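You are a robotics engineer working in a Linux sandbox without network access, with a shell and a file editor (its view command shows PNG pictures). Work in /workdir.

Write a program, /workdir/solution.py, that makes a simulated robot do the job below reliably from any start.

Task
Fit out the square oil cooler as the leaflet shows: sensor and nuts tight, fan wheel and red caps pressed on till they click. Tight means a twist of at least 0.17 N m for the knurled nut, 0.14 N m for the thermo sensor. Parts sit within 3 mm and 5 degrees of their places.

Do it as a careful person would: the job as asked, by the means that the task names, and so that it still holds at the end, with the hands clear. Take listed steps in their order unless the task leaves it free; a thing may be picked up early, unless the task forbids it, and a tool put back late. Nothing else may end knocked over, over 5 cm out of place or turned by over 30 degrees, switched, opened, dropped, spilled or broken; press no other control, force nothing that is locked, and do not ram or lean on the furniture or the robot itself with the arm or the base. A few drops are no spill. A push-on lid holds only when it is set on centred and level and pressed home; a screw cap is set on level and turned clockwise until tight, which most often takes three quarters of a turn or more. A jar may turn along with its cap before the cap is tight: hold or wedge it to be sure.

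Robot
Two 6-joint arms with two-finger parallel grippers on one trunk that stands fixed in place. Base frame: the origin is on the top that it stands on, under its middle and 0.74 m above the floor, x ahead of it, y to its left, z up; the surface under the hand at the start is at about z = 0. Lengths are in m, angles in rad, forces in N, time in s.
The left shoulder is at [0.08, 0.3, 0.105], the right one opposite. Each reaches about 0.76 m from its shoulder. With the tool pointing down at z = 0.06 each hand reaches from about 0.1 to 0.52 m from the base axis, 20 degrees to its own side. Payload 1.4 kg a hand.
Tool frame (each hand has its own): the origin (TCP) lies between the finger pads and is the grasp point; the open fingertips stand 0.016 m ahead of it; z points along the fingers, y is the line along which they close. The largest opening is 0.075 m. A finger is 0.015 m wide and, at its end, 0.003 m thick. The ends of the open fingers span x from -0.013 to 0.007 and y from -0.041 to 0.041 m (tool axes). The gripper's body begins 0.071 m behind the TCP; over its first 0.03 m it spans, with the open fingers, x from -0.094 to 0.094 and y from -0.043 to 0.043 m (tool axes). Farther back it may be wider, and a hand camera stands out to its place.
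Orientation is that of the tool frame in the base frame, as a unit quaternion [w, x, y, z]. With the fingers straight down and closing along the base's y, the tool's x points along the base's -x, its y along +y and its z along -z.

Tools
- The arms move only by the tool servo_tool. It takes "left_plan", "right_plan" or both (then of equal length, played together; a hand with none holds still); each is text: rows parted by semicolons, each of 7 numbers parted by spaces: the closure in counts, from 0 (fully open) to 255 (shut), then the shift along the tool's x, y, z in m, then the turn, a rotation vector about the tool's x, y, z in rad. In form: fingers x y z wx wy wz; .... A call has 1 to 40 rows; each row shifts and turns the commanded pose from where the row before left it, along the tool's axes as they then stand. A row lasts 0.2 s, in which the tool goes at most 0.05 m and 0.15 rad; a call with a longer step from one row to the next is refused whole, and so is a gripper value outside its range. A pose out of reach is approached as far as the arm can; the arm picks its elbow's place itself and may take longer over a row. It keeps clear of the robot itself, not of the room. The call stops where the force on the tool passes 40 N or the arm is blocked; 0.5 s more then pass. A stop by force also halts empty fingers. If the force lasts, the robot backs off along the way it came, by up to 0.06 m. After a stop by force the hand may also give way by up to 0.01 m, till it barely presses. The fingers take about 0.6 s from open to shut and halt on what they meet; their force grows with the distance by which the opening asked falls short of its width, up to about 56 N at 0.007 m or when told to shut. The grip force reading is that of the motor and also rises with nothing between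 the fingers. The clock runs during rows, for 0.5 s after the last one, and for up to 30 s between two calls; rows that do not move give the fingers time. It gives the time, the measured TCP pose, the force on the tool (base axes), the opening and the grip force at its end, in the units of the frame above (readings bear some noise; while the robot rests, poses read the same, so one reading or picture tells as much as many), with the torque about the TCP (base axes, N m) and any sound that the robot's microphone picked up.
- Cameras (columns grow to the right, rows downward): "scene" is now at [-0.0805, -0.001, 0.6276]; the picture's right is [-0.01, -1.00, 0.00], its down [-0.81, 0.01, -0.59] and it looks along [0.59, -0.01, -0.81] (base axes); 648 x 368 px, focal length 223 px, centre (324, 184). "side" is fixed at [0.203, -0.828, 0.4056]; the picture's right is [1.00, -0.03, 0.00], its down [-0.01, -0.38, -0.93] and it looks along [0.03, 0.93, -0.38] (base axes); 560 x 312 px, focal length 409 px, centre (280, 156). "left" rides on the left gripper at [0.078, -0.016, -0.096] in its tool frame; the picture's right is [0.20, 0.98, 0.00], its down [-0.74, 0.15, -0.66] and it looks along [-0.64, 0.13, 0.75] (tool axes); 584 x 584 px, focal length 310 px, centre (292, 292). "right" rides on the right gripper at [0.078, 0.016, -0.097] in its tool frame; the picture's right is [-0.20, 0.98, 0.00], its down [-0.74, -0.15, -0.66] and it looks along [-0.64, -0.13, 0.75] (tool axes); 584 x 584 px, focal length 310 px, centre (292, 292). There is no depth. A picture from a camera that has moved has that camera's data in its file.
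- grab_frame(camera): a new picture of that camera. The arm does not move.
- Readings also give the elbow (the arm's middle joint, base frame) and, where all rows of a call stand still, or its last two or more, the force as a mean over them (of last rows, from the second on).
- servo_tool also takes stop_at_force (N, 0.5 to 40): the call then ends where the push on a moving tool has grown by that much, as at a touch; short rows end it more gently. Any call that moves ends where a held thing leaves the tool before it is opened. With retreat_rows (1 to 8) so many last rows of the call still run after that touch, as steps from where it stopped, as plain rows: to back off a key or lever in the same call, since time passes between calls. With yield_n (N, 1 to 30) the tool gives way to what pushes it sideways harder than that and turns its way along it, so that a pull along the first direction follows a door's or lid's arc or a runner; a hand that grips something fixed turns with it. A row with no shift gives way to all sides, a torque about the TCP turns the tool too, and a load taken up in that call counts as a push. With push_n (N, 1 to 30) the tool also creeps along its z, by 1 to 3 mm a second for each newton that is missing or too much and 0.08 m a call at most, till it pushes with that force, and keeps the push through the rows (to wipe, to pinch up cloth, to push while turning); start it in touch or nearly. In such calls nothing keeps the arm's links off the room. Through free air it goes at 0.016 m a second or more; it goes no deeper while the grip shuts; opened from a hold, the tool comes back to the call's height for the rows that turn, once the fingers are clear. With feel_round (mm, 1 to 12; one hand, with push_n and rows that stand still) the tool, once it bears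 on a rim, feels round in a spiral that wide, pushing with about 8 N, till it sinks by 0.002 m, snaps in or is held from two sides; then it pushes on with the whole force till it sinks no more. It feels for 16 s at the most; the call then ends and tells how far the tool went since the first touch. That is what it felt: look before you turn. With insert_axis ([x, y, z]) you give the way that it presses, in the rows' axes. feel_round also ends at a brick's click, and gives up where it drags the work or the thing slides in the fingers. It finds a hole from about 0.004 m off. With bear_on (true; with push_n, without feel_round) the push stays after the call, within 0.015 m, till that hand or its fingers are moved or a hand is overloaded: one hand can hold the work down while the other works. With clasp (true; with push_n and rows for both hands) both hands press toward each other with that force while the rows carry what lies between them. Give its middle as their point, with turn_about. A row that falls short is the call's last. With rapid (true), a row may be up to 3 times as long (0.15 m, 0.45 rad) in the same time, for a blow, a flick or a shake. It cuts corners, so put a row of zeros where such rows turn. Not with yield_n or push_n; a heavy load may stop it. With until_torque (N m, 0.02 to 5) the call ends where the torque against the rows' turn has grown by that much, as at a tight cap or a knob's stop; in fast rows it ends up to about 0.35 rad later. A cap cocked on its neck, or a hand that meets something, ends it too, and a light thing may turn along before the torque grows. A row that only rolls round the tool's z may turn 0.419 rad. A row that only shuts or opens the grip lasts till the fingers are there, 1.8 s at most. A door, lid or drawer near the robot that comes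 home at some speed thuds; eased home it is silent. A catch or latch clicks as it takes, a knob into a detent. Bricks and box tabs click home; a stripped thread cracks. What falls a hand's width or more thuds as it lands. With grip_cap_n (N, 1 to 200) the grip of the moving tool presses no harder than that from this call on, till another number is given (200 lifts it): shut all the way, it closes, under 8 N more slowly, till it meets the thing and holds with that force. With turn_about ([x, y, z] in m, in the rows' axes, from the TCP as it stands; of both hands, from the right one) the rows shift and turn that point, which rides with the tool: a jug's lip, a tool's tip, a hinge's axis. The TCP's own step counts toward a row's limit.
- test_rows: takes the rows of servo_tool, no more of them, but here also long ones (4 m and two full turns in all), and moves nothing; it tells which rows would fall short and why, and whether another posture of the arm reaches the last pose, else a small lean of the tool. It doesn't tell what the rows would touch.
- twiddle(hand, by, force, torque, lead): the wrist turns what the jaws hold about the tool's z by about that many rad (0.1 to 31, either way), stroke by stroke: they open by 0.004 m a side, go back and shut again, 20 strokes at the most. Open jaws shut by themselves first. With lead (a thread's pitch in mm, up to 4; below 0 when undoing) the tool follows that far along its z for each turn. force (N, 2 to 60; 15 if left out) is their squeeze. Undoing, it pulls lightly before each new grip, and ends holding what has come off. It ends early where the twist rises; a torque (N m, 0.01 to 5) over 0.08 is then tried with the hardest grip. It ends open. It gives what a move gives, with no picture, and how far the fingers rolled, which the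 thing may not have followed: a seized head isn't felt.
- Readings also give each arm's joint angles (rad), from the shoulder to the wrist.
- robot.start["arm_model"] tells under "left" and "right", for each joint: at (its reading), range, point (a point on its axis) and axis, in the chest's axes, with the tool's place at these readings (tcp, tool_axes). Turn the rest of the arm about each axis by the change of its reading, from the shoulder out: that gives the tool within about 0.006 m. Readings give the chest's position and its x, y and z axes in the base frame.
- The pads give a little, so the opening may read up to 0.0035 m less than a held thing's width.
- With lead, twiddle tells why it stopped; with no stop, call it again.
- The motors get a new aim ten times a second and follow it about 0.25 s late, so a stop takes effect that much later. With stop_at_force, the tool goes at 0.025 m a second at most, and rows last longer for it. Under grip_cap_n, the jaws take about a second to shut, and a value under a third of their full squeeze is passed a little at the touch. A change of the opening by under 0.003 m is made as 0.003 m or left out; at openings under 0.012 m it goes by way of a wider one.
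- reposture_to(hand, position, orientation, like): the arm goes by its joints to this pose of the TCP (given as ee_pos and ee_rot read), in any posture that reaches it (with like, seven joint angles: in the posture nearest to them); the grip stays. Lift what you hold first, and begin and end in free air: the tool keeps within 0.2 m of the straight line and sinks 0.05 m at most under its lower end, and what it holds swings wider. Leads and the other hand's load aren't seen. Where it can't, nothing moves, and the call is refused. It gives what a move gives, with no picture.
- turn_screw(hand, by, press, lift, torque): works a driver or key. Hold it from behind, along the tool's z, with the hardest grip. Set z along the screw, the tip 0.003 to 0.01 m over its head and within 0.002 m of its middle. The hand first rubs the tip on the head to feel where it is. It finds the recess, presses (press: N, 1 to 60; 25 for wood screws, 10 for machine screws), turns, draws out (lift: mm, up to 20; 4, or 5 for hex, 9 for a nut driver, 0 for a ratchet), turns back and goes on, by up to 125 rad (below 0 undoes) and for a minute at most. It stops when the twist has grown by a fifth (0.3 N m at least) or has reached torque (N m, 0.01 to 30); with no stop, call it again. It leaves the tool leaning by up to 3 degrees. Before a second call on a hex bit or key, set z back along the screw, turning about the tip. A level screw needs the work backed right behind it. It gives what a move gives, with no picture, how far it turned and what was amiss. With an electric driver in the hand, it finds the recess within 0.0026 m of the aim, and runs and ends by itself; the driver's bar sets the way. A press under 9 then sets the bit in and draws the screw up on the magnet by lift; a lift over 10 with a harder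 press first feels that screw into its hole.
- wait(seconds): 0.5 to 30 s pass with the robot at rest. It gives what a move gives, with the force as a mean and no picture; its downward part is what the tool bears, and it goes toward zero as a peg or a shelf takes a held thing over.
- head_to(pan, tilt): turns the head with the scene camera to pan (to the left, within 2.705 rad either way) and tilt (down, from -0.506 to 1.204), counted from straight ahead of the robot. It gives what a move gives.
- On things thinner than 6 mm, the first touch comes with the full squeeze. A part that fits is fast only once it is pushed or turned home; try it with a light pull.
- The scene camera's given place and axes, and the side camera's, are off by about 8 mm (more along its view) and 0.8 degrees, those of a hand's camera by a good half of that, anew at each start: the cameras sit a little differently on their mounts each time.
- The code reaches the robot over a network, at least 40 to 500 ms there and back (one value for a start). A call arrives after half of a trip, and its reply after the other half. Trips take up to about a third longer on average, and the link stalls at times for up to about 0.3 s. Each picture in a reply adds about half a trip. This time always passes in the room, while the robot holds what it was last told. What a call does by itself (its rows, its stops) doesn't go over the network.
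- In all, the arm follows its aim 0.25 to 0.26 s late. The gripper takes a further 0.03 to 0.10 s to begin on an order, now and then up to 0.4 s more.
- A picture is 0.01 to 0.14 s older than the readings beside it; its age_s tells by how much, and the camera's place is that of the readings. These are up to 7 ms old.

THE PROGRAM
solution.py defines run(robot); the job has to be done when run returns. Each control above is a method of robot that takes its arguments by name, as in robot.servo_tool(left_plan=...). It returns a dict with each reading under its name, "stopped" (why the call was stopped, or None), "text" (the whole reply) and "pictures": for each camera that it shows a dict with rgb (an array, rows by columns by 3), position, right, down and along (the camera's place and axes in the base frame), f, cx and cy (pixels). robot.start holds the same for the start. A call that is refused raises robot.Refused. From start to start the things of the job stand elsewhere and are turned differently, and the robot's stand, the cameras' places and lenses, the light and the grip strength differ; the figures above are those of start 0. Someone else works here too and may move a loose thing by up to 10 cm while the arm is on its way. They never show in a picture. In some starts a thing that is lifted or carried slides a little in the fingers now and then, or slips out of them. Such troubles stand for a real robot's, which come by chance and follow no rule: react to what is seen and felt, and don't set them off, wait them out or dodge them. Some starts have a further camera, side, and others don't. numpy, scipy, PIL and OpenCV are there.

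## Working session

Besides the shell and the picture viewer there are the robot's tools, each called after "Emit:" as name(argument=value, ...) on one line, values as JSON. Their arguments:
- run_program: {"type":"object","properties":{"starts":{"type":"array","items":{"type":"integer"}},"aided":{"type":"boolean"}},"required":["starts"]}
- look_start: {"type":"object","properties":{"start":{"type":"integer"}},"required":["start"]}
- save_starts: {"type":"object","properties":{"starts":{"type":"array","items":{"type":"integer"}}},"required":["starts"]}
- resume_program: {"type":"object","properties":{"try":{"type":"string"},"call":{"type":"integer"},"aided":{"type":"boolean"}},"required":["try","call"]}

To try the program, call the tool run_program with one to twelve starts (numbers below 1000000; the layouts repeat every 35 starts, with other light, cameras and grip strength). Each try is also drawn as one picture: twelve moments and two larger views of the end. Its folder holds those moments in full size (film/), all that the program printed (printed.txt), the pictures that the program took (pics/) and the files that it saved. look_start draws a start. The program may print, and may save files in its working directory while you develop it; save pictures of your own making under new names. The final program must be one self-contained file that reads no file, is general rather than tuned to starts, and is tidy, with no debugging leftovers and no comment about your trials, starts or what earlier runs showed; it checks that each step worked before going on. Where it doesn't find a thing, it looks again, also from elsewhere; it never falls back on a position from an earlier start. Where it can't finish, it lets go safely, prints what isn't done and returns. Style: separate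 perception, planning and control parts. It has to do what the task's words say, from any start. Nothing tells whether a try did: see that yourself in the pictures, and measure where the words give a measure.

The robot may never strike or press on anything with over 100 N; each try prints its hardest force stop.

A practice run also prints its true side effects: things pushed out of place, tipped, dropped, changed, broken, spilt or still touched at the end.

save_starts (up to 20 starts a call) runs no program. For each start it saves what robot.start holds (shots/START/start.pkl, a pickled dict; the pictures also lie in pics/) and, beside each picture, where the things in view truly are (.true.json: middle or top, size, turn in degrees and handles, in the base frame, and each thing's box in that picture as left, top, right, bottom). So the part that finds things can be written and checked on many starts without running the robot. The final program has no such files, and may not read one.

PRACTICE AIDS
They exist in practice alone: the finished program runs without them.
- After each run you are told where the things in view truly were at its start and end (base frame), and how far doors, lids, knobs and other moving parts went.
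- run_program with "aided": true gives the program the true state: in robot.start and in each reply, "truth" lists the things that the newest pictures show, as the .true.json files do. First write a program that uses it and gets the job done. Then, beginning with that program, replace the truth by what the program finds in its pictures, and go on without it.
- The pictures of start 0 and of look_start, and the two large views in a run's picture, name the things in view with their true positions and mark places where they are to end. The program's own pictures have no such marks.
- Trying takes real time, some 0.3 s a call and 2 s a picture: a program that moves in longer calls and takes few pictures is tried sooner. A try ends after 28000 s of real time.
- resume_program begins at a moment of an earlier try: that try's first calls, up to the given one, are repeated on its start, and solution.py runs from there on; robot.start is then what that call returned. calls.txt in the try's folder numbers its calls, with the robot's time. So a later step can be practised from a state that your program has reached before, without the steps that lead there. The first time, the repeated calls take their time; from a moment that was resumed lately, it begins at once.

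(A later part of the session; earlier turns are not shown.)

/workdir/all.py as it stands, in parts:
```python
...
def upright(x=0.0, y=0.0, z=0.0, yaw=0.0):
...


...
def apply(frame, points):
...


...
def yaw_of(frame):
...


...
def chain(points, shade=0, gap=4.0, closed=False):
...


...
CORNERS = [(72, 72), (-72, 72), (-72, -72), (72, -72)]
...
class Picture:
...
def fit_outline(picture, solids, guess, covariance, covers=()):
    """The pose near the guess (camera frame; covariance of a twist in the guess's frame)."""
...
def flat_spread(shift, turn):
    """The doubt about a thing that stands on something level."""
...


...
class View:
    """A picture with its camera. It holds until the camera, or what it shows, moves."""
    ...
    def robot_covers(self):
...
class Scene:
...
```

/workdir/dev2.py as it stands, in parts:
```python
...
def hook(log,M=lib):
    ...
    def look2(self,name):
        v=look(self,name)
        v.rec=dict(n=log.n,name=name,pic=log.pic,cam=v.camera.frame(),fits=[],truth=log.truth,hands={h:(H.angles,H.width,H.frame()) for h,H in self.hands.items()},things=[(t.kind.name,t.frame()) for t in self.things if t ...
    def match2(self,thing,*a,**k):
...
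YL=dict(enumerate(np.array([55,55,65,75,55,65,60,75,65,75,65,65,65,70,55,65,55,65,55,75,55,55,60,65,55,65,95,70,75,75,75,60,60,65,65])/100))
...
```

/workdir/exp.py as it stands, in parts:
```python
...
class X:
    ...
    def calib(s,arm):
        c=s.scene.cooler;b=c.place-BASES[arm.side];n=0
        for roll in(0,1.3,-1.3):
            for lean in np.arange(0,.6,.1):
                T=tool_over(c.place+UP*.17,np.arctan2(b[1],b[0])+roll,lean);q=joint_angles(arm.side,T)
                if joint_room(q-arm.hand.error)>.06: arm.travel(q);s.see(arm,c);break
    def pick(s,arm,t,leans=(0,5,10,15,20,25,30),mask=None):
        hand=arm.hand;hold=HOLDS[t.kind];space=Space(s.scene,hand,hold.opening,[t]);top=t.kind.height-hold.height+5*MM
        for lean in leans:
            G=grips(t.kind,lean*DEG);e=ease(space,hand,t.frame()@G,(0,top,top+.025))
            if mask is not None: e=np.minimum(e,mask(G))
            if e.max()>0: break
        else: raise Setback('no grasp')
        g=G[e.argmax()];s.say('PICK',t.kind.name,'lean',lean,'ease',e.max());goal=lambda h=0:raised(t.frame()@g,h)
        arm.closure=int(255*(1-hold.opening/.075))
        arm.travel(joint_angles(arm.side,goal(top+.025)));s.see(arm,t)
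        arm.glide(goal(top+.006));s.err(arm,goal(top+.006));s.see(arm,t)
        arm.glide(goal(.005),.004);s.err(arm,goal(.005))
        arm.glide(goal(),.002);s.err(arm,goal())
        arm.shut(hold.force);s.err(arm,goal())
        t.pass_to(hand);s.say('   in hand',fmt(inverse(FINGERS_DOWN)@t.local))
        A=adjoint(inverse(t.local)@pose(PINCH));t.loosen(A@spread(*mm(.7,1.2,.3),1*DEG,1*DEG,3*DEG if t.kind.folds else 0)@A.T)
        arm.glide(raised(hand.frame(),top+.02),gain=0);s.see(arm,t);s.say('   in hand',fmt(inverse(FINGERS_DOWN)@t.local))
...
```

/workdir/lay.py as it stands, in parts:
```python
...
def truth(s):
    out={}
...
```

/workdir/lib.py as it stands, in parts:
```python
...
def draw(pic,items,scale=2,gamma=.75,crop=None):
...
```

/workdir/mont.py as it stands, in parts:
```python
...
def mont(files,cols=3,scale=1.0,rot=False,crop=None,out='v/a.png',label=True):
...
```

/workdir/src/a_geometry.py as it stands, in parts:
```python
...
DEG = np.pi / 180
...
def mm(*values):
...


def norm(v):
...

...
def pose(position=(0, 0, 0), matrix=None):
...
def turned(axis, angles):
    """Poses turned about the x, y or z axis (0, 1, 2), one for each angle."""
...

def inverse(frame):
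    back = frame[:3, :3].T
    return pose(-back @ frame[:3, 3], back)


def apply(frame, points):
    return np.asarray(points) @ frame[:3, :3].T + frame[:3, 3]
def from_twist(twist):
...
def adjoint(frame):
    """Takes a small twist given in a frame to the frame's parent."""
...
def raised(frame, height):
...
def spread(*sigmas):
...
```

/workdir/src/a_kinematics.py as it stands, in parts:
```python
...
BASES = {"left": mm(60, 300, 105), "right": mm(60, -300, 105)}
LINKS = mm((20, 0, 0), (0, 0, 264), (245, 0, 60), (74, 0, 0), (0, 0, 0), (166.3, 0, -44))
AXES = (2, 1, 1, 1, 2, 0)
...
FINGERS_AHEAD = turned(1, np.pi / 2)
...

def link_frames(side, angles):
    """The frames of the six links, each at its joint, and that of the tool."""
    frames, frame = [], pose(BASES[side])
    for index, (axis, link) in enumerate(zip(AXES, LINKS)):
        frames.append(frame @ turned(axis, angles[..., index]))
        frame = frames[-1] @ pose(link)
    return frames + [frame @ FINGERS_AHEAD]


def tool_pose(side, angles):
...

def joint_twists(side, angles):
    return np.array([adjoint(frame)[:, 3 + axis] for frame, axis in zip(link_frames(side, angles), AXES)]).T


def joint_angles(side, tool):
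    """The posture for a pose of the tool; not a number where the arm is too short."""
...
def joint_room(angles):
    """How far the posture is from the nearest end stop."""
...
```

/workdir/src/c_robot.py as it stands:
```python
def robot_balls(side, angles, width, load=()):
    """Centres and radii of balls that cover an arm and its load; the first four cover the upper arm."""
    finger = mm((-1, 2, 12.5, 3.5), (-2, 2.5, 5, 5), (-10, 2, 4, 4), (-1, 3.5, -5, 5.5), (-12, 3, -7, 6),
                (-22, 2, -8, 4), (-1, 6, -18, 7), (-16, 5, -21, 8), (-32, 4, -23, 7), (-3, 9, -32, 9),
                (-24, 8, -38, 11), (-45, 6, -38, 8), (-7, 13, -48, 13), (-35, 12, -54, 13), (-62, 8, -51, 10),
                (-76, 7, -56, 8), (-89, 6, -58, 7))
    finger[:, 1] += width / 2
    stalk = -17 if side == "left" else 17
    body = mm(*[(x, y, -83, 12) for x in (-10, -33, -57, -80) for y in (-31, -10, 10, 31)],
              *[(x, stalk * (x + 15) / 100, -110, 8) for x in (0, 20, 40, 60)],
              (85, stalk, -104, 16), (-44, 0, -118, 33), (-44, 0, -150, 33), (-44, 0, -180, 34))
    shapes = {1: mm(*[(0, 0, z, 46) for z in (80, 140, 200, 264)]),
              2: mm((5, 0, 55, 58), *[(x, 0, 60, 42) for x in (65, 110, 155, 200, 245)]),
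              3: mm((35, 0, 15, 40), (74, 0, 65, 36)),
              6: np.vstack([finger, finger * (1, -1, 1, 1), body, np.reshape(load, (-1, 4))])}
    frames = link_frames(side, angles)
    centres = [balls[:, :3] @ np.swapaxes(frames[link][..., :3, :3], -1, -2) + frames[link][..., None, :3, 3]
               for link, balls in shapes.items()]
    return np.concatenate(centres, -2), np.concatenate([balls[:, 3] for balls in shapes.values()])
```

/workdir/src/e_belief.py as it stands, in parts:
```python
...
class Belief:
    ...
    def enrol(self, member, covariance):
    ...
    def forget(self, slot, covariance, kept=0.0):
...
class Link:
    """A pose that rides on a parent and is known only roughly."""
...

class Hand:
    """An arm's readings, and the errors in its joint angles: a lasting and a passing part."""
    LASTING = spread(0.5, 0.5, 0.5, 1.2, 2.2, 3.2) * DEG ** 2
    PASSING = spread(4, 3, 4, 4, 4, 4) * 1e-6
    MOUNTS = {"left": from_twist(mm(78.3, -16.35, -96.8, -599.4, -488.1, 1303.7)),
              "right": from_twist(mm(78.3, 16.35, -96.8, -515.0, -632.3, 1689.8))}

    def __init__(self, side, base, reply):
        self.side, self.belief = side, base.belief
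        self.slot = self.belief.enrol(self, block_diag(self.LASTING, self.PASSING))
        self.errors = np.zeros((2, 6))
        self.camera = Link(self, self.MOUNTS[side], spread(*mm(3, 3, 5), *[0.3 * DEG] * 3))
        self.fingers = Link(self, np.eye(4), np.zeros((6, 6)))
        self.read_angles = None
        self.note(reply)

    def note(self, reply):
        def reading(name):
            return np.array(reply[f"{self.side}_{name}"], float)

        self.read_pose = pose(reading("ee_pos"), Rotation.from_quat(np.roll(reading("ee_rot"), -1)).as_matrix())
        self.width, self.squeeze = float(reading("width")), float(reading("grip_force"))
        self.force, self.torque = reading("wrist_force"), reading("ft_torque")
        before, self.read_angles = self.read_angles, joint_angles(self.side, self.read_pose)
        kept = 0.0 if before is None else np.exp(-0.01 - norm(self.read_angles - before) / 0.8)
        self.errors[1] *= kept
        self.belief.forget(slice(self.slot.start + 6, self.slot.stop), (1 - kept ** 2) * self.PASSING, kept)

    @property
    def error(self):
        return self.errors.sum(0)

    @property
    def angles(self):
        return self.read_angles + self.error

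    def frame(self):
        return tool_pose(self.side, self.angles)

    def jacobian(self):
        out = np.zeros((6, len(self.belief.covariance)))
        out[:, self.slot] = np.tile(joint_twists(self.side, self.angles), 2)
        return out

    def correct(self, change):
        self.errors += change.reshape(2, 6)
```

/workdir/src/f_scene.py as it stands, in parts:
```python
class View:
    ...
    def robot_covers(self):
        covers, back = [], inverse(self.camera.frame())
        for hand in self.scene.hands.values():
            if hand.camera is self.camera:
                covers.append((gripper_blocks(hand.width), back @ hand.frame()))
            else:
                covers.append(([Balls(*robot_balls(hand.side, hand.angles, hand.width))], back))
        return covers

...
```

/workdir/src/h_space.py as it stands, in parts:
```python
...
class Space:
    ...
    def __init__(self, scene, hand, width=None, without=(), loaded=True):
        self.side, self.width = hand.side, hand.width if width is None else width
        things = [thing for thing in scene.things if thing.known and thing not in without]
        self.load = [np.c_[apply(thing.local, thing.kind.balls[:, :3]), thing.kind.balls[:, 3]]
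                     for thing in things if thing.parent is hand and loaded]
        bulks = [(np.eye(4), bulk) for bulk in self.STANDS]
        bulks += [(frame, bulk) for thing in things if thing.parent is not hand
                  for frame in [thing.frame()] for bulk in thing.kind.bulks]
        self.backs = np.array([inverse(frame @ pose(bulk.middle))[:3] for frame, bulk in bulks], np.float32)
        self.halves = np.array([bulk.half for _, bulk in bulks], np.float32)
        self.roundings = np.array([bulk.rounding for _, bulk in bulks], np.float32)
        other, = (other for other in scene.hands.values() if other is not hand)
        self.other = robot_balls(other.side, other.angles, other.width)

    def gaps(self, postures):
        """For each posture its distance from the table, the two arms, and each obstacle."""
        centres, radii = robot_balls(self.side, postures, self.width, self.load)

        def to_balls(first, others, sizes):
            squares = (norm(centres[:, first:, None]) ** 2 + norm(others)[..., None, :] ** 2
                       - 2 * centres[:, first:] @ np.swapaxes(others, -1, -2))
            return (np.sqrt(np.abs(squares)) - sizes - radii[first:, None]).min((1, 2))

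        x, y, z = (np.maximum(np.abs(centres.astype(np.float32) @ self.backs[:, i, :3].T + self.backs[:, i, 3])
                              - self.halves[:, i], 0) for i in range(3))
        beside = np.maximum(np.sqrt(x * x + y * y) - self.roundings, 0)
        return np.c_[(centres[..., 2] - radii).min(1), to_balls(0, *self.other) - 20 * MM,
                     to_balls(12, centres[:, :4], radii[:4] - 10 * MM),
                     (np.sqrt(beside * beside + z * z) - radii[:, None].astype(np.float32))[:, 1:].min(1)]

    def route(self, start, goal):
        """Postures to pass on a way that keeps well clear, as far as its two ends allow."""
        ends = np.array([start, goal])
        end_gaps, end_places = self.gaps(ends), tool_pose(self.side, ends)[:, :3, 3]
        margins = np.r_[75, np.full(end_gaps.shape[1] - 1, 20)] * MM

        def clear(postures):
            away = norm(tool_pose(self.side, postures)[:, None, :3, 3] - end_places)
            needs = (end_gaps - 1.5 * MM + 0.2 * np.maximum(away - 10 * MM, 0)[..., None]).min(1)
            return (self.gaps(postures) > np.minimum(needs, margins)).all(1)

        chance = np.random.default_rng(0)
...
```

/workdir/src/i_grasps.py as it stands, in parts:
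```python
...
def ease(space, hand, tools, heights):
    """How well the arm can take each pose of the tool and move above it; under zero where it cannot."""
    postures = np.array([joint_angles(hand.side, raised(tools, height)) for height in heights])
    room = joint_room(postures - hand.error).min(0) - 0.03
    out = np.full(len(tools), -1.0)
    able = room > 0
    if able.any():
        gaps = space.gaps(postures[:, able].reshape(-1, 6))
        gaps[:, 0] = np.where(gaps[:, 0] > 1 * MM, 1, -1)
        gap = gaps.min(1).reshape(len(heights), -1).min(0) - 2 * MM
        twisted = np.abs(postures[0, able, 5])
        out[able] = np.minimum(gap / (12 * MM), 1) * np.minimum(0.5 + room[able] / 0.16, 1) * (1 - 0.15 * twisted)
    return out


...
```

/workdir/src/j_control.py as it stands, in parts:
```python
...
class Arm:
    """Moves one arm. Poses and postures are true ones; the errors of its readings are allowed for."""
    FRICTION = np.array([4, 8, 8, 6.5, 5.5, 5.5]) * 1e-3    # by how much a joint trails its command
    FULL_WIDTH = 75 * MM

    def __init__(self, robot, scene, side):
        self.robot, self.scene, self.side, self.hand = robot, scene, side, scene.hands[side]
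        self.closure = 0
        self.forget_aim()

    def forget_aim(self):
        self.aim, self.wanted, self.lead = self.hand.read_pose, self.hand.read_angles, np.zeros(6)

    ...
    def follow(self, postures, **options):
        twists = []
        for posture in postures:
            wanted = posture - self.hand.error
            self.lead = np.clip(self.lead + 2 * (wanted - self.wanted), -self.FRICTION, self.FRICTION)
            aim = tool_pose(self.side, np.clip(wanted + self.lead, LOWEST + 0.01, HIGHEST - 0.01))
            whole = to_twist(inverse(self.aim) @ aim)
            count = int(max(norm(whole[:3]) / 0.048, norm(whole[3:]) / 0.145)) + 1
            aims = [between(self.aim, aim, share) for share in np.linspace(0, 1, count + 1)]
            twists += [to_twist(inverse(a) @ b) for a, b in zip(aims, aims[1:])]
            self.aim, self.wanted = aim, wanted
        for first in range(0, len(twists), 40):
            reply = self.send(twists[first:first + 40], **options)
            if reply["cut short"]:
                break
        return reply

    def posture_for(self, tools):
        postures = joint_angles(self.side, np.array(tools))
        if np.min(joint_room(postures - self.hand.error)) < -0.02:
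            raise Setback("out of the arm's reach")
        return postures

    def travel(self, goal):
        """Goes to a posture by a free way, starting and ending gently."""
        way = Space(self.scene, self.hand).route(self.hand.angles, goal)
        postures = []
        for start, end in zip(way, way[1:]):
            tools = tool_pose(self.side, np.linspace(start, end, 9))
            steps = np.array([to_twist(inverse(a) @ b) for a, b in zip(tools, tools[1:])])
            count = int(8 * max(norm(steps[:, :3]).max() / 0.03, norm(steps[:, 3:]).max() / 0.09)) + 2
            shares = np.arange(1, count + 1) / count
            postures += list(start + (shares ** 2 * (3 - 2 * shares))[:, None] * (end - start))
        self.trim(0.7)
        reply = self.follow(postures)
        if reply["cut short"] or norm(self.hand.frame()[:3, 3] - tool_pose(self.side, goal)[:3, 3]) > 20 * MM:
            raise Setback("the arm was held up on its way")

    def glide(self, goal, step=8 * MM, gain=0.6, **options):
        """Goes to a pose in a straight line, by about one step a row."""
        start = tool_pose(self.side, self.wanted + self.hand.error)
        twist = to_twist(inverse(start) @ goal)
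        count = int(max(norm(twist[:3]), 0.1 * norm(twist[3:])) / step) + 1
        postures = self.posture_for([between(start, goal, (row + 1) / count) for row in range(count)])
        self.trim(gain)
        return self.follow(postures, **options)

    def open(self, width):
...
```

```bash
cd /workdir && python - <<'EOF'
import re
def sub(f,a,b,n=1):
    s=open(f).read();assert a in s,(f,a);open(f,'w').write(s.replace(a,b) if n==0 else s.replace(a,b,n))
sub('src/a_geometry.py','''def inverse(frame):
    back = frame[:3, :3].T
    return pose(-back @ frame[:3, 3], back)
''','''def inverse(frame):
    out = frame.copy()
    out[..., :3, :3] = np.swapaxes(frame[..., :3, :3], -1, -2)
    out[..., :3, 3:] = -out[..., :3, :3] @ frame[..., :3, 3:]
    return out
''')
sub('src/a_kinematics.py','''def link_frames(side, angles):
    """The frames of the six links, each at its joint, and that of the tool."""
    frames, frame = [], pose(BASES[side])
    for index, (axis, link) in enumerate(zip(AXES, LINKS)):
        frames.append(frame @ turned(axis, angles[..., index]))
        frame = frames[-1] @ pose(link)
    return frames + [frame @ FINGERS_AHEAD]
''','''def link_frames(side, angles, faults=(np.eye(4),) * 7):
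    """The frames of the six links, each at its joint, and that of the tool."""
    frames, frame = [], pose(BASES[side])
    for index, (axis, link) in enumerate(zip(AXES, LINKS)):
        frames.append(frame @ faults[index] @ turned(axis, angles[..., index]))
        frame = frames[-1] @ pose(link)
    return frames + [frame @ faults[6] @ FINGERS_AHEAD]
''')
sub('src/a_kinematics.py','''def joint_twists(side, angles):
    return np.array([adjoint(frame)[:, 3 + axis] for frame, axis in zip(link_frames(side, angles), AXES)]).T


''','')
s=open('src/e_belief.py').read()
s=s[:s.index('class Hand:')]+'''class Hand:
    """An arm's readings and their errors: a lasting fault at each joint, and a passing play."""
    USUAL_FAULTS = mm((0, 0, -2, 0, -15, 0), (0, 0, 0, 0, 12, 0), *[[0] * 6] * 5)
    FAULT_SIZES = mm((8, 8, 3, 5, 10, 8), (1.5, 1.5, 1.5, 3, 15, 3), (1.5, 1.5, 1.5, 8, 8, 8),
                     (1.5, 1.5, 1.5, 6, 35, 6), (1, 1, 1, 4, 4, 30), (1, 1, 1, 55, 8, 8), (1, 1, 1, 3, 3, 3))
    PLAY = spread(*mm(4, 3, 3, 4, 4, 6))
    MOUNTS = {"left": from_twist(mm(78.3, -16.35, -96.8, -599.4, -488.1, 1303.7)),
              "right": from_twist(mm(78.3, 16.35, -96.8, -515.0, -632.3, 1689.8))}

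    def __init__(self, side, base, reply):
        self.side, self.belief = side, base.belief
        self.slot = self.belief.enrol(self, block_diag(self.PLAY, spread(*self.FAULT_SIZES.ravel())))
        self.play, self.faults = np.zeros(6), [from_twist(fault) for fault in self.USUAL_FAULTS]
        self.camera = Link(self, self.MOUNTS[side], spread(*mm(3, 3, 5), *[0.3 * DEG] * 3))
        self.fingers = Link(self, np.eye(4), np.zeros((6, 6)))
        self.posture, self.force = np.zeros(6), np.zeros(3)
        self.note(reply)

    def note(self, reply):
        def reading(name):
            return np.array(reply[f"{self.side}_{name}"], float)

        posture, force = self.posture, self.force
        self.read_pose = pose(reading("ee_pos"), Rotation.from_quat(np.roll(reading("ee_rot"), -1)).as_matrix())
        self.posture = joint_angles(self.side, self.read_pose)
        self.width, self.squeeze = float(reading("width")), float(reading("grip_force"))
        self.force, self.torque = reading("wrist_force"), reading("ft_torque")
        self.unsettle(0.01 + norm(self.posture - posture) / 0.6 + (norm(self.force - force) / 15) ** 2)

    def unsettle(self, amount):
        kept = np.exp(-amount)
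        self.play *= kept
        self.belief.forget(slice(self.slot.start, self.slot.start + 6), (1 - kept ** 2) * self.PLAY, kept)
        self.frames = self.frames_at(self.posture)

    def frames_at(self, postures):
        return link_frames(self.side, postures + self.play, self.faults)

    def tool_at(self, postures):
        return self.frames_at(postures)[-1]

    def posture_for(self, tools):
        """The joint readings at which the tool truly has these poses."""
        postures = joint_angles(self.side, tools)
        for _ in range(3):
            postures = joint_angles(self.side, tools @ inverse(self.tool_at(postures)) @ tool_pose(self.side, postures))
        return postures

    def frame(self):
        return self.frames[-1]

    def jacobian(self):
        joints = [adjoint(frame)[:, 3 + axis, None] for frame, axis in zip(self.frames, AXES)]
        seats = [frame @ turned(axis, -angle) for frame, axis, angle in zip(self.frames, AXES, self.posture + self.play)]
        out = np.zeros((6, len(self.belief.covariance)))
        out[:, self.slot] = np.hstack(joints + [adjoint(frame) for frame in seats + self.frames[-1:]])
        return out

    def correct(self, change):
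        self.play += change[:6]
        self.faults = [fault @ from_twist(twist) for fault, twist in zip(self.faults, change[6:].reshape(7, 6))]
        self.frames = self.frames_at(self.posture)


'''
open('src/e_belief.py','w').write(s)
sub('src/c_robot.py','def robot_balls(side, angles, width, load=()):','def robot_balls(side, frames, width, load=()):')
sub('src/c_robot.py','    frames = link_frames(side, angles)\n','')
sub('src/f_scene.py','robot_balls(hand.side, hand.angles, hand.width)','robot_balls(hand.side, hand.frames, hand.width)')
f='src/h_space.py'
sub(f,'self.side, self.width = hand.side,','self.hand, self.width = hand,')
sub(f,'robot_balls(other.side, other.angles, other.width)','robot_balls(other.side, other.frames, other.width)')
sub(f,'robot_balls(self.side, postures, self.width, self.load)','robot_balls(self.hand.side, self.hand.frames_at(postures), self.width, self.load)')
sub(f,'tool_pose(self.side, ','self.hand.tool_at(',0)
f='src/i_grasps.py'
sub(f,'''    postures = np.array([joint_angles(hand.side, raised(tools, height)) for height in heights])
    room = joint_room(postures - hand.error).min(0) - 0.03''','''    postures = hand.posture_for(np.array([raised(tools, height) for height in heights]))
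    room = joint_room(postures).min(0) - 0.03''')
f='src/j_control.py'
sub(f,'self.hand.read_angles','self.hand.posture',0)
sub(f,'''        for posture in postures:
            wanted = posture - self.hand.error
''','''        for wanted in postures:
''')
sub(f,'''        postures = joint_angles(self.side, np.array(tools))
        if np.min(joint_room(postures - self.hand.error)) < -0.02:''','''        postures = self.hand.posture_for(np.array(tools))
        if np.min(joint_room(postures)) < -0.02:''')
sub(f,'self.hand.angles','self.hand.posture')
sub(f,'tools = tool_pose(self.side, np.linspace','tools = self.hand.tool_at(np.linspace')
sub(f,'tool_pose(self.side, goal)','self.hand.tool_at(goal)')
sub(f,'tool_pose(self.side, self.wanted + self.hand.error)','self.hand.tool_at(self.wanted)')
sub(f,'Poses and postures are true ones; the errors of its readings are allowed for.','Poses are true ones, postures are joint readings.')
sub('dev2.py','(H.angles,H.width,H.frame())','(H.posture,H.width,H.frame())')
open('lib.py','a').write('''
def joint_twists(side, angles):
    return np.array([adjoint(frame)[:, 3 + axis] for frame, axis in zip(link_frames(side, angles), AXES)]).T
''')
open('ed.py','w').write('''def sub(f,a,b,n=1):
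    s=open(f).read();assert a in s,(f,a);open(f,'w').write(s.replace(a,b) if n==0 else s.replace(a,b,n))
''')
f='exp.py'
sub(f,'q=joint_angles(arm.side,T)','q=arm.hand.posture_for(T)')
sub(f,'joint_room(q-arm.hand.error)','joint_room(q)')
sub(f,'joint_angles(arm.side,goal','arm.hand.posture_for(goal',0)
EOF
grep -n "PICK" -A14 runs/009_start27/out.txt | sed -n 16,32p | cut -c1-200; head -5 runs/009_start27/calls.txt | cut -c1-200; python - <<'EOF'
from lay import *
for s in range(35):
    c=[t for t in truth(s) if 'cooler' in t['name']][0]
    p=np.array(c['centre'][:2]);a=np.radians(c['yaw']);R=np.array([[np.cos(a),-np.sin(a)],[np.sin(a),np.cos(a)]])
    d=lambda q:round(float(np.linalg.norm(p+R@np.array(q)/1e3-[.06,.3])),2)
    print(s,c['centre'][:2],c['yaw'],sorted(d(q) for q in[(72,72),(-72,72),(72,-72),(-72,-72)]),d((114,40)),d((114,-40)),d((-114,-40)),end=' | ' if s%2==0 else '\n')
EOF
```

```text
--
75:PICK port cap lean 0 ease 0.967383110671434
76-#34 t57 l servo 21  p [448.7 185.3  62.8] F [-7.7, 1.4, 0.0] [-0.02, -0.2, -0.08] w 42.2 0.1 
77-#35 pic left view 9
78-    port cap ok sup 0.86 share 1.00 sur 1.4 d[-0.5  0.5 -1.5] (452.0 181.1 -0.0 | tilt -0.0 -0.0 yaw -4.0) true [452. 181.] z[ 0. 16.] tilt 0 yaw -4.0
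79-    fan motor ok sup 0.62 share 1.00 sur 1.1 d[-0.1 -0.3 -0.6] (418.9 247.9 -0.0 | tilt -0.0 0.0 yaw 15.0) true [419. 248.] z[ 0. 40.] tilt 0 yaw 15.0
80-#36 t59 l servo 3  p [451.6 184.3  49.8] F [0.7, -1.6, 8.0] [0.02, -0.9, -0.02] w 41.9 0.0 
81-   err  [ 1.   2.2 11.5] [ 0.3 -1.   0.4]
82-#37 pic left view 10
83-    port cap ok sup 0.88 share 1.00 sur 1.5 d[-0.  -0.3 -0.5] (452.1 181.1 -0.0 | tilt -0.0 -0.0 yaw -4.0) true [452. 181.] z[ 0. 16.] tilt 0 yaw -4.0
84-    fan motor ok sup 0.64 share 1.00 sur 1.5 d[ 0.1 -0.1 -0.3] (418.8 248.0 -0.0 | tilt -0.0 0.0 yaw 15.0) true [419. 248.] z[ 0. 40.] tilt 0 yaw 15.0
85-#38 t61 l servo 4  p [450.8 184.   36.2] F [-0.9, -0.3, 10.8] [0.06, -1.26, -0.03] w 41.9 0.1 
86-   err  [ 0.1  2.2 11.5] [ 0.5 -0.8  0.3]
87-#39 t62 l servo 3  p [450.6 183.3  34.8] F [-4.4, 0.2, 13.7] [0.0, -1.69, 0.03] w 41.9 0.2 
88-   err  [-0.1  1.5 15.1] [ 0.3 -0.9  0.3]
89-#40 t65 l servo 1 {'grip_cap_n': 25} p [452.  180.8  30.1] F [-2.7, 0.9, 11.8] [0.04, 0.07, 0.04] w 0.0 6.5 
--
1 2.9 s servo_tool
2 3.1 s grab_frame
3 7.9 s servo_tool
4 8.2 s grab_frame
5 9.8 s servo_tool
0 [0.262, 0.125] 180.0 [0.17, 0.28, 0.29, 0.37] 0.23 0.16 0.34 | 1 [0.246, 0.086] 98.0 [0.19, 0.28, 0.32, 0.38] 0.17 0.23 0.4
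2 [0.253, 0.236] -88.0 [0.12, 0.19, 0.26, 0.3] 0.3 0.24 0.16 | 3 [0.325, 0.29] -90.0 [0.2, 0.21, 0.34, 0.35] 0.33 0.26 0.25
4 [0.215, 0.054] 85.0 [0.19, 0.29, 0.32, 0.39] 0.18 0.25 0.41 | 5 [0.269, 0.196] -92.0 [0.14, 0.22, 0.29, 0.33] 0.33 0.27 0.17
6 [0.289, 0.125] -83.0 [0.19, 0.3, 0.31, 0.39] 0.4 0.36 0.19 | 7 [0.243, 0.28] -103.0 [0.12, 0.15, 0.26, 0.27] 0.24 0.17 0.2
8 [0.29, 0.301] -11.0 [0.16, 0.19, 0.3, 0.32] 0.35 0.34 0.11 | 9 [0.299, 0.277] -74.0 [0.15, 0.22, 0.3, 0.34] 0.33 0.27 0.19
10 [0.304, 0.213] -90.0 [0.17, 0.23, 0.32, 0.35] 0.35 0.29 0.21 | 11 [0.222, 0.241] 81.0 [0.1, 0.14, 0.24, 0.26] 0.15 0.22 0.26
12 [0.291, 0.187] -97.0 [0.17, 0.23, 0.32, 0.35] 0.35 0.28 0.21 | 13 [0.275, 0.24] -90.0 [0.14, 0.19, 0.29, 0.32] 0.31 0.25 0.18
14 [0.259, 0.121] -91.0 [0.17, 0.28, 0.29, 0.37] 0.38 0.33 0.17 | 15 [0.297, 0.187] -90.0 [0.17, 0.25, 0.31, 0.36] 0.36 0.3 0.2
16 [0.308, 0.094] -89.0 [0.22, 0.33, 0.35, 0.42] 0.43 0.38 0.23 | 17 [0.279, 0.194] -93.0 [0.15, 0.23, 0.3, 0.34] 0.34 0.28 0.19
18 [0.335, 0.089] 101.0 [0.25, 0.36, 0.37, 0.45] 0.24 0.31 0.46 | 19 [0.262, 0.325] 104.0 [0.14, 0.16, 0.28, 0.29] 0.19 0.26 0.28
20 [0.234, 0.113] 104.0 [0.16, 0.25, 0.3, 0.35] 0.14 0.2 0.38 | 21 [0.293, 0.092] -80.0 [0.21, 0.32, 0.34, 0.41] 0.43 0.39 0.2
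22 [0.284, 0.122] -83.0 [0.18, 0.3, 0.3, 0.39] 0.4 0.36 0.18 | 23 [0.298, 0.18] -88.0 [0.17, 0.26, 0.31, 0.37] 0.37 0.31 0.19
24 [0.242, 0.057] 99.0 [0.21, 0.29, 0.35, 0.4] 0.18 0.24 0.42 | 25 [0.315, 0.2] -92.0 [0.19, 0.25, 0.33, 0.37] 0.36 0.3 0.22
26 [0.244, 0.529] -179.0 [0.19, 0.3, 0.32, 0.4] 0.2 0.28 0.4 | 27 [0.275, 0.24] -90.0 [0.14, 0.19, 0.29, 0.32] 0.31 0.25 0.18
28 [0.276, 0.296] -84.0 [0.15, 0.17, 0.29, 0.3] 0.29 0.22 0.2 | 29 [0.325, 0.29] -90.0 [0.2, 0.21, 0.34, 0.35] 0.33 0.26 0.25
30 [0.262, 0.298] 101.0 [0.13, 0.17, 0.27, 0.29] 0.17 0.25 0.28 | 31 [0.227, 0.149] -95.0 [0.13, 0.23, 0.26, 0.33] 0.33 0.29 0.14
32 [0.307, 0.143] -90.0 [0.19, 0.29, 0.33, 0.39] 0.39 0.34 0.21 | 33 [0.299, 0.22] -9.0 [0.18, 0.21, 0.32, 0.34] 0.36 0.37 0.16
34 [0.261, 0.199] -98.0 [0.14, 0.2, 0.29, 0.32] 0.31 0.25 0.18 | 
```

```bash
cd /workdir && python - <<'EOF'
from lay import *
from dev2 import YL
import collections
print(collections.Counter(t['name'] for s in range(35) for t in truth(s)))
for s in range(35):
    print(s,[(t['centre'][0],round(t['centre'][1]-YL[s],3),t['yaw']) for t in truth(s) if 'leaf' in t['name']],end=' ')
print([t for t in truth(27) if 'leaf' in t['name']])
EOF
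cat room1.py; python mont.py shots/27/pics/000_scene.png shots/26/pics/000_scene.png shots/8/pics/000_scene.png shots/18/pics/000_scene.png -c 2 -s 1
```

```text
Counter({'rubber spacer': 140, 'knurled nut': 140, 'port cap': 70, 'square oil cooler': 35, 'fan shroud': 35, 'fan motor': 35, 'fan guard': 35, 'fan wheel': 35, 'thermo sensor': 35})
0 [] 1 [] 2 [] 3 [] 4 [] 5 [] 6 [] 7 [] 8 [] 9 [] 10 [] 11 [] 12 [] 13 [] 14 [] 15 [] 16 [] 17 [] 18 [] 19 [] 20 [] 21 [] 22 [] 23 [] 24 [] 25 [] 26 [] 27 [] 28 [] 29 [] 30 [] 31 [] 32 [] 33 [] 34 [] []
from lib import *
def room(d,v=None):
    S=chain([(d['x0'],-900,0),(d['x0'],0,0),(d['x1'],0,0),(d['x1'],-250,0)],-1,15)
    for k in'ab':
        x,y0,y1,xt,zt=[d[k+n] for n in('x','y0','y1','xt','zt')]
        S+=chain([(x,y0,3),(x,y1,3),(xt,y1,zt),(xt,y0,zt)],1,15,True)
        S.append(Block(mm(*[(a+2,b,c) for b in(y0,y1) for a,c in((x,0),(xt,zt-2),(xt,0))])))
    S+=chain([(d['sx1'],d['sy'],d['sz']),(d['sx0'],d['sy'],d['sz']),(d['sx0'],d['sy']+250,d['sz'])],0,15)
    S+=chain([(d['sx1'],d['sy'],d['sz2']),(d['sx0'],d['sy'],d['sz2'])],0,15)
    S+=chain([(d['t0'],d['u0'],25),(d['t0'],d['u1'],25),(d['t1'],d['u1'],25),(d['t1'],d['u0'],25)],-1,10,True)
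    return S
d=dict(x0=-60,x1=740,ax=540,ay0=-270,ay1=-690,axt=680,azt=260,bx=500,by0=-890,by1=-1310,bxt=640,bzt=260,sx0=90,sx1=600,sy=50,sz=195,sz2=175,t0=220,t1=340,u0=-910,u1=-1010)
views=[];YL={0:.55,6:.6,16:.55,26:.95,8:.65,29:.75,35:.55}
for s,y in YL.items():
    p=Picture(pickle.load(open(f'shots/{s}/start.pkl','rb'))['pictures']['scene'])
    g=inverse(p.read_pose)@upright(0,y);A=adjoint(inverse(g))
    views.append(dict(pic=p,guess=g,cov=A@spread(*[.006]*3,*[.6*DEG]*3)@A.T,covers=[]))
for it in range(3):
    for v in views:
        v['fit']=fit_outline(v['pic'],room(d),v['guess'],v['cov'],v['covers']);v['twist']=to_twist(inverse(v['guess'])@v['fit'].frame)
    d=fit_dims(room,d,views,[k for k in d if k!='sx1'],(5,4,3,2,1.5,1,.8)[it:],sig=30,verbose=False)
    if it==0:
        views=[];ys=[]
        for s in range(40):
            p=Picture(pickle.load(open(f'shots/{s}/start.pkl','rb'))['pictures']['scene']);F=[]
            for y in np.arange(.45,1.05,.1):
                g=inverse(p.read_pose)@upright(0,y);A=adjoint(inverse(g));C=A@spread(*[.006]*3,*[.6*DEG]*3)@A.T
                F.append(fit_outline(p,room(d),g,C+spread(.01,.03,0,0,0,0)))
            f=max(F,key=lambda f:f.support);y=(p.read_pose@f.frame@upright(.3,-.6))[1,3]+.6;ys.append((y,f.support,(p.read_pose@f.frame@upright(.3,-.6))[0,3]-.3))
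            g=inverse(p.read_pose)@upright(0,y);A=adjoint(inverse(g));views.append(dict(pic=p,guess=g,cov=A@spread(*[.006]*3,*[.6*DEG]*3)@A.T+spread(0,.01,0,0,0,0),covers=[]))
        print(np.array(ys).T)
print(np.array([v['fit'].support for v in views]))
mont([draw(v['pic'],[(room(d),v['fit'].frame,v['covers'])],1.4,.7) for v in (views[0],views[3],views[9],views[26])],2)
```

View /workdir/v/a.png

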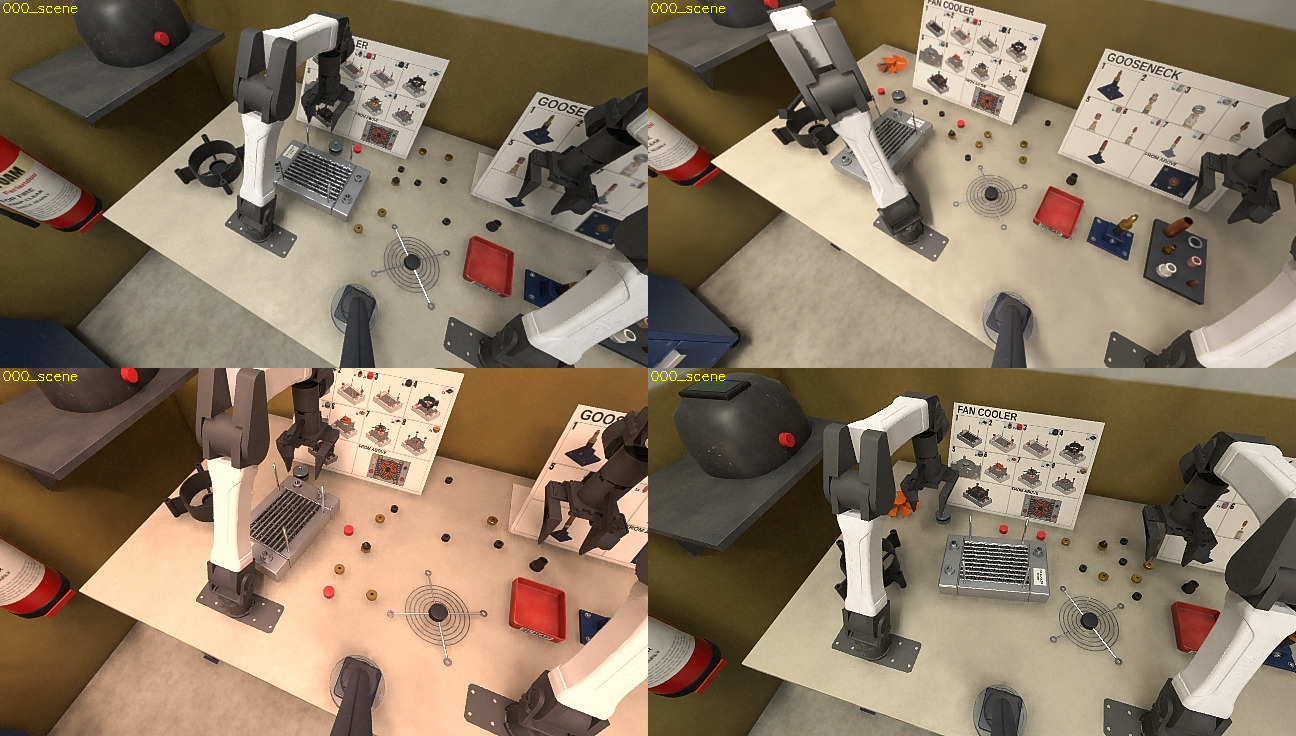

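```bash
cd /workdir && ls runs/009_start27/film runs/009_start27 | head -50; grep -n "#3[3-9]\|#4[0-2]" runs/009_start27/out.txt | cut -c1-150
```

```text
runs/009_start27:
calls.txt
film
film.png
out.txt
pics
printed.txt
solution.py
true_left.pkl
views.pkl

runs/009_start27/film:
00_0s.png
01_13s.png
02_30s.png
03_40s.png
04_51s.png
05_62s.png
06_79s.png
07_91s.png
08_105s.png
09_118s.png
10_153s.png
11_183s.png
71:#33 pic left view 8
76:#34 t57 l servo 21  p [448.7 185.3  62.8] F [-7.7, 1.4, 0.0] [-0.02, -0.2, -0.08] w 42.2 0.1 
77:#35 pic left view 9
80:#36 t59 l servo 3  p [451.6 184.3  49.8] F [0.7, -1.6, 8.0] [0.02, -0.9, -0.02] w 41.9 0.0 
82:#37 pic left view 10
85:#38 t61 l servo 4  p [450.8 184.   36.2] F [-0.9, -0.3, 10.8] [0.06, -1.26, -0.03] w 41.9 0.1 
87:#39 t62 l servo 3  p [450.6 183.3  34.8] F [-4.4, 0.2, 13.7] [0.0, -1.69, 0.03] w 41.9 0.2 
89:#40 t65 l servo 1 {'grip_cap_n': 25} p [452.  180.8  30.1] F [-2.7, 0.9, 11.8] [0.04, 0.07, 0.04] w 0.0 6.5 
92:#41 t67 l servo 6  p [454.  179.8  48.1] F [-5.9, 1.6, -1.3] [0.06, -0.03, 0.03] w 0.0 6.4 
93:#42 pic left view 11
```

View /workdir/runs/009_start27/film/05_62s.png

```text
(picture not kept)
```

```bash
cd /workdir && python - <<'EOF'
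from lib import *
Vs=pickle.load(open('runs/009_start27/views.pkl','rb'))
for i in(9,10):
    T=Vs[i]['hands']['left'][2];print(T,Vs[i]['hands']['left'][0])
    C=dict(Vs[i]['things'])['oil cooler']
    print([np.round(apply(inverse(T)@C,mm(*c,138))*1e3) for c in CORNERS])
    print([(t['name'],t['centre'],t['size'],t['yaw'],t['tilt']) for t in Vs[i]['truth'] if 'leaf' in t['name']])
for r in Vs:
    for t in r['truth']:
        if 'leaf' in t['name']: print(t);break
    else: continue
    break
mont([Vs[i]['pic']['rgb'][...,::-1] for i in(9,10)],2,.8,True)
EOF
```

```text
[[-0.92  0.4   0.01  0.45]
 [ 0.4   0.92  0.01  0.19]
 [-0.    0.01 -1.    0.06]
 [ 0.    0.    0.    1.  ]] [-0.3   0.73 -0.48  1.32  0.01  0.11]
[array([ 86., -56., -79.]), array([144.,  76., -77.]), array([276.,  19., -78.]), array([ 218., -113.,  -80.])]
[]
[[-0.92  0.4   0.02  0.45]
 [ 0.4   0.92  0.    0.18]
 [-0.01  0.01 -1.    0.05]
 [ 0.    0.    0.    1.  ]] [-0.3   0.73 -0.45  1.27  0.01  0.11]
[array([ 89., -56., -90.]), array([146.,  76., -90.]), array([278.,  19., -92.]), array([ 221., -113.,  -93.])]
[]
```

View /workdir/v/a.png

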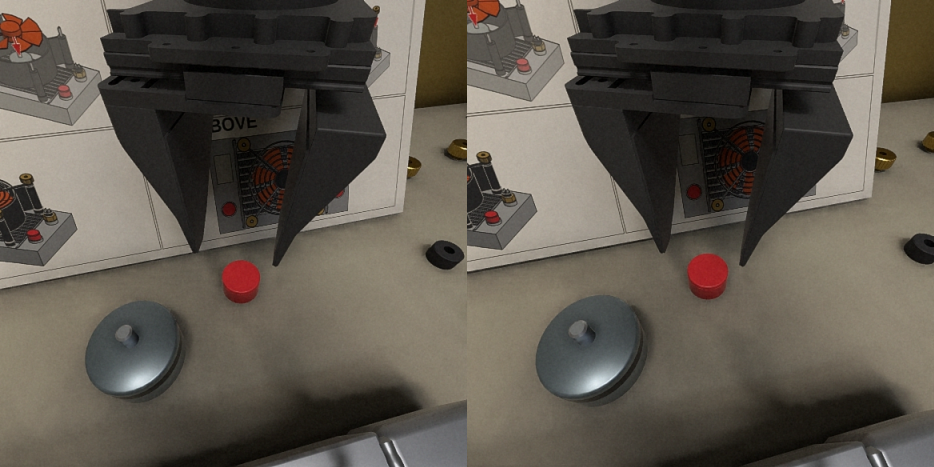

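```bash
cd /workdir && cat > room2.py <<'EOF'
from lib import *
from dev2 import YL
import json
def leaf(d,v=None):
    return chain([(0,d['w'],3),(0,-d['w'],3),(d['xt'],-d['w'],d['zt']),(d['xt'],d['w'],d['zt'])],1,15,True)
bench=chain([(-62,-1200,0),(-62,0,0),(731,0,0),(731,-250,0)],-1,15)+chain([(600,45,205),(97,45,205),(97,295,205)],0,15)+chain([(600,45,187),(97,45,187)],0,15)
tray=chain([(231,-915,25),(231,-1022,25),(351,-1022,25),(351,-915,25)],-1,10,True)
d=dict(w=210,xt=148,zt=265);out={};ims=[]
for s in range(35):
    st=pickle.load(open(f'shots/{s}/start.pkl','rb'));p=Picture(st['pictures']['scene'])
    class R: start=st
    sc=Scene(R);sc.head.local=p.read_pose;cov=View(sc,sc.head_camera,p).robot_covers()
    g=inverse(p.read_pose)@upright(0,YL[s]);A=adjoint(inverse(g));C=A@spread(*[.006]*3,*[.6*DEG]*3)@A.T
    f=fit_outline(p,bench,g,C,cov);it=[(bench,f.frame,cov)];line=f'{s} b{f.support:.2f}';out[s]=[]
    for S,g,sd in((leaf(d),upright(.53,-.485),.05),(leaf(d),upright(.5,-1.113),.05),(tray,upright(),.03)):
        e=fit_outline(p,S,f.frame@g,flat_spread(sd,1*DEG)+spread(0,0,.003,.005,.005,0),cov);T=inverse(f.frame)@e.frame;it.append((S,e.frame,cov))
        line+=' (%.0f %.0f %.0f %.2f)'%(*T[:2,3]*1e3,yaw_of(T)/DEG,e.support);out[s].append(list(T[:2,3]))
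    print(line)
    if s in(2,11,19,27): ims.append(draw(p,it,1,.7))
json.dump(out,open('leaf.json','w'));mont(ims,2)
EOF
python room2.py
```

```text
0 b0.86 (536 -488 0 0.92) (500 -1113 0 0.81) (-9 1 1 0.77)
1 b0.86 (534 -475 -1 0.91) (508 -1117 0 0.82) (10 2 -0 0.80)
2 b0.89 (537 -485 1 0.90) (501 -1111 0 0.83) (4 3 -0 0.80)
3 b0.90 (535 -476 1 0.90) (501 -1110 0 0.92) (5 -1 0 0.80)
4 b0.90 (532 -475 1 0.95) (502 -1112 1 0.78) (23 -2 -0 0.74)
5 b0.90 (532 -446 0 0.90) (501 -1111 1 0.84) (5 3 -0 0.81)
6 b0.90 (539 -479 2 0.92) (501 -1112 0 0.67) (3 8 -0 0.80)
7 b0.80 (532 -473 1 0.86) (499 -1112 -0 0.89) (7 -5 0 0.82)
8 b0.89 (538 -453 1 0.90) (521 -1120 1 0.72) (2 4 -0 0.78)
9 b0.87 (532 -494 0 0.92) (502 -1110 1 0.85) (11 -0 -0 0.80)
10 b0.91 (537 -485 0 0.94) (501 -1111 0 0.77) (0 5 0 0.80)
11 b0.91 (532 -474 1 0.96) (502 -1112 1 0.75) (1 2 0 0.78)
12 b0.89 (546 -475 1 0.91) (503 -1111 1 0.83) (4 1 0 0.79)
13 b0.87 (531 -472 0 0.96) (499 -1110 0 0.95) (3 1 0 0.80)
14 b0.46 (470 -454 2 0.80) (484 -1120 2 0.69) (-19 -4 -0 0.73)
15 b0.92 (543 -448 -0 0.91) (500 -1111 0 0.90) (1 6 -0 0.79)
16 b0.87 (534 -437 -0 0.93) (504 -1112 1 0.74) (-6 2 1 0.68)
17 b0.91 (531 -476 1 0.93) (513 -1116 1 0.82) (4 5 -0 0.80)
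18 b0.89 (546 -462 0 0.94) (505 -1115 1 0.56) (1 10 -0 0.77)
19 b0.89 (532 -473 0 0.89) (500 -1111 0 0.91) (8 -1 -0 0.80)
20 b0.88 (527 -462 2 0.90) (504 -1116 0 0.86) (-14 7 0 0.78)
21 b0.89 (541 -485 0 0.94) (507 -1119 0 0.81) (5 1 0 0.79)
22 b0.94 (537 -506 -0 0.92) (502 -1111 0 0.70) (7 10 -1 0.79)
23 b0.88 (544 -457 0 0.93) (502 -1112 1 0.81) (3 4 -0 0.82)
24 b0.89 (532 -474 1 0.96) (507 -1118 0 0.81) (2 1 0 0.74)
25 b0.88 (535 -478 2 0.93) (503 -1111 1 0.78) (7 2 -0 0.82)
26 b0.83 (541 -513 0 0.95) (498 -1110 0 0.94) (20 -4 0 0.53)
27 b0.50 (487 -489 1 0.94) (443 -1122 -1 0.92) (-36 -1 -1 0.79)
28 b0.87 (538 -451 1 0.92) (501 -1110 0 0.89) (7 -1 0 0.82)
29 b0.85 (538 -473 0 0.93) (499 -1109 0 0.84) (3 -1 0 0.79)
30 b0.89 (544 -448 -0 0.93) (499 -1109 0 0.91) (7 2 -0 0.80)
31 b0.90 (535 -494 -2 0.91) (499 -1110 0 0.78) (5 5 -0 0.79)
32 b0.94 (531 -457 -1 0.93) (503 -1111 1 0.66) (11 9 -1 0.78)
33 b0.88 (539 -495 -0 0.92) (502 -1112 1 0.85) (3 3 -0 0.80)
34 b0.88 (532 -473 1 0.95) (503 -1112 1 0.85) (1 2 0 0.81)
```

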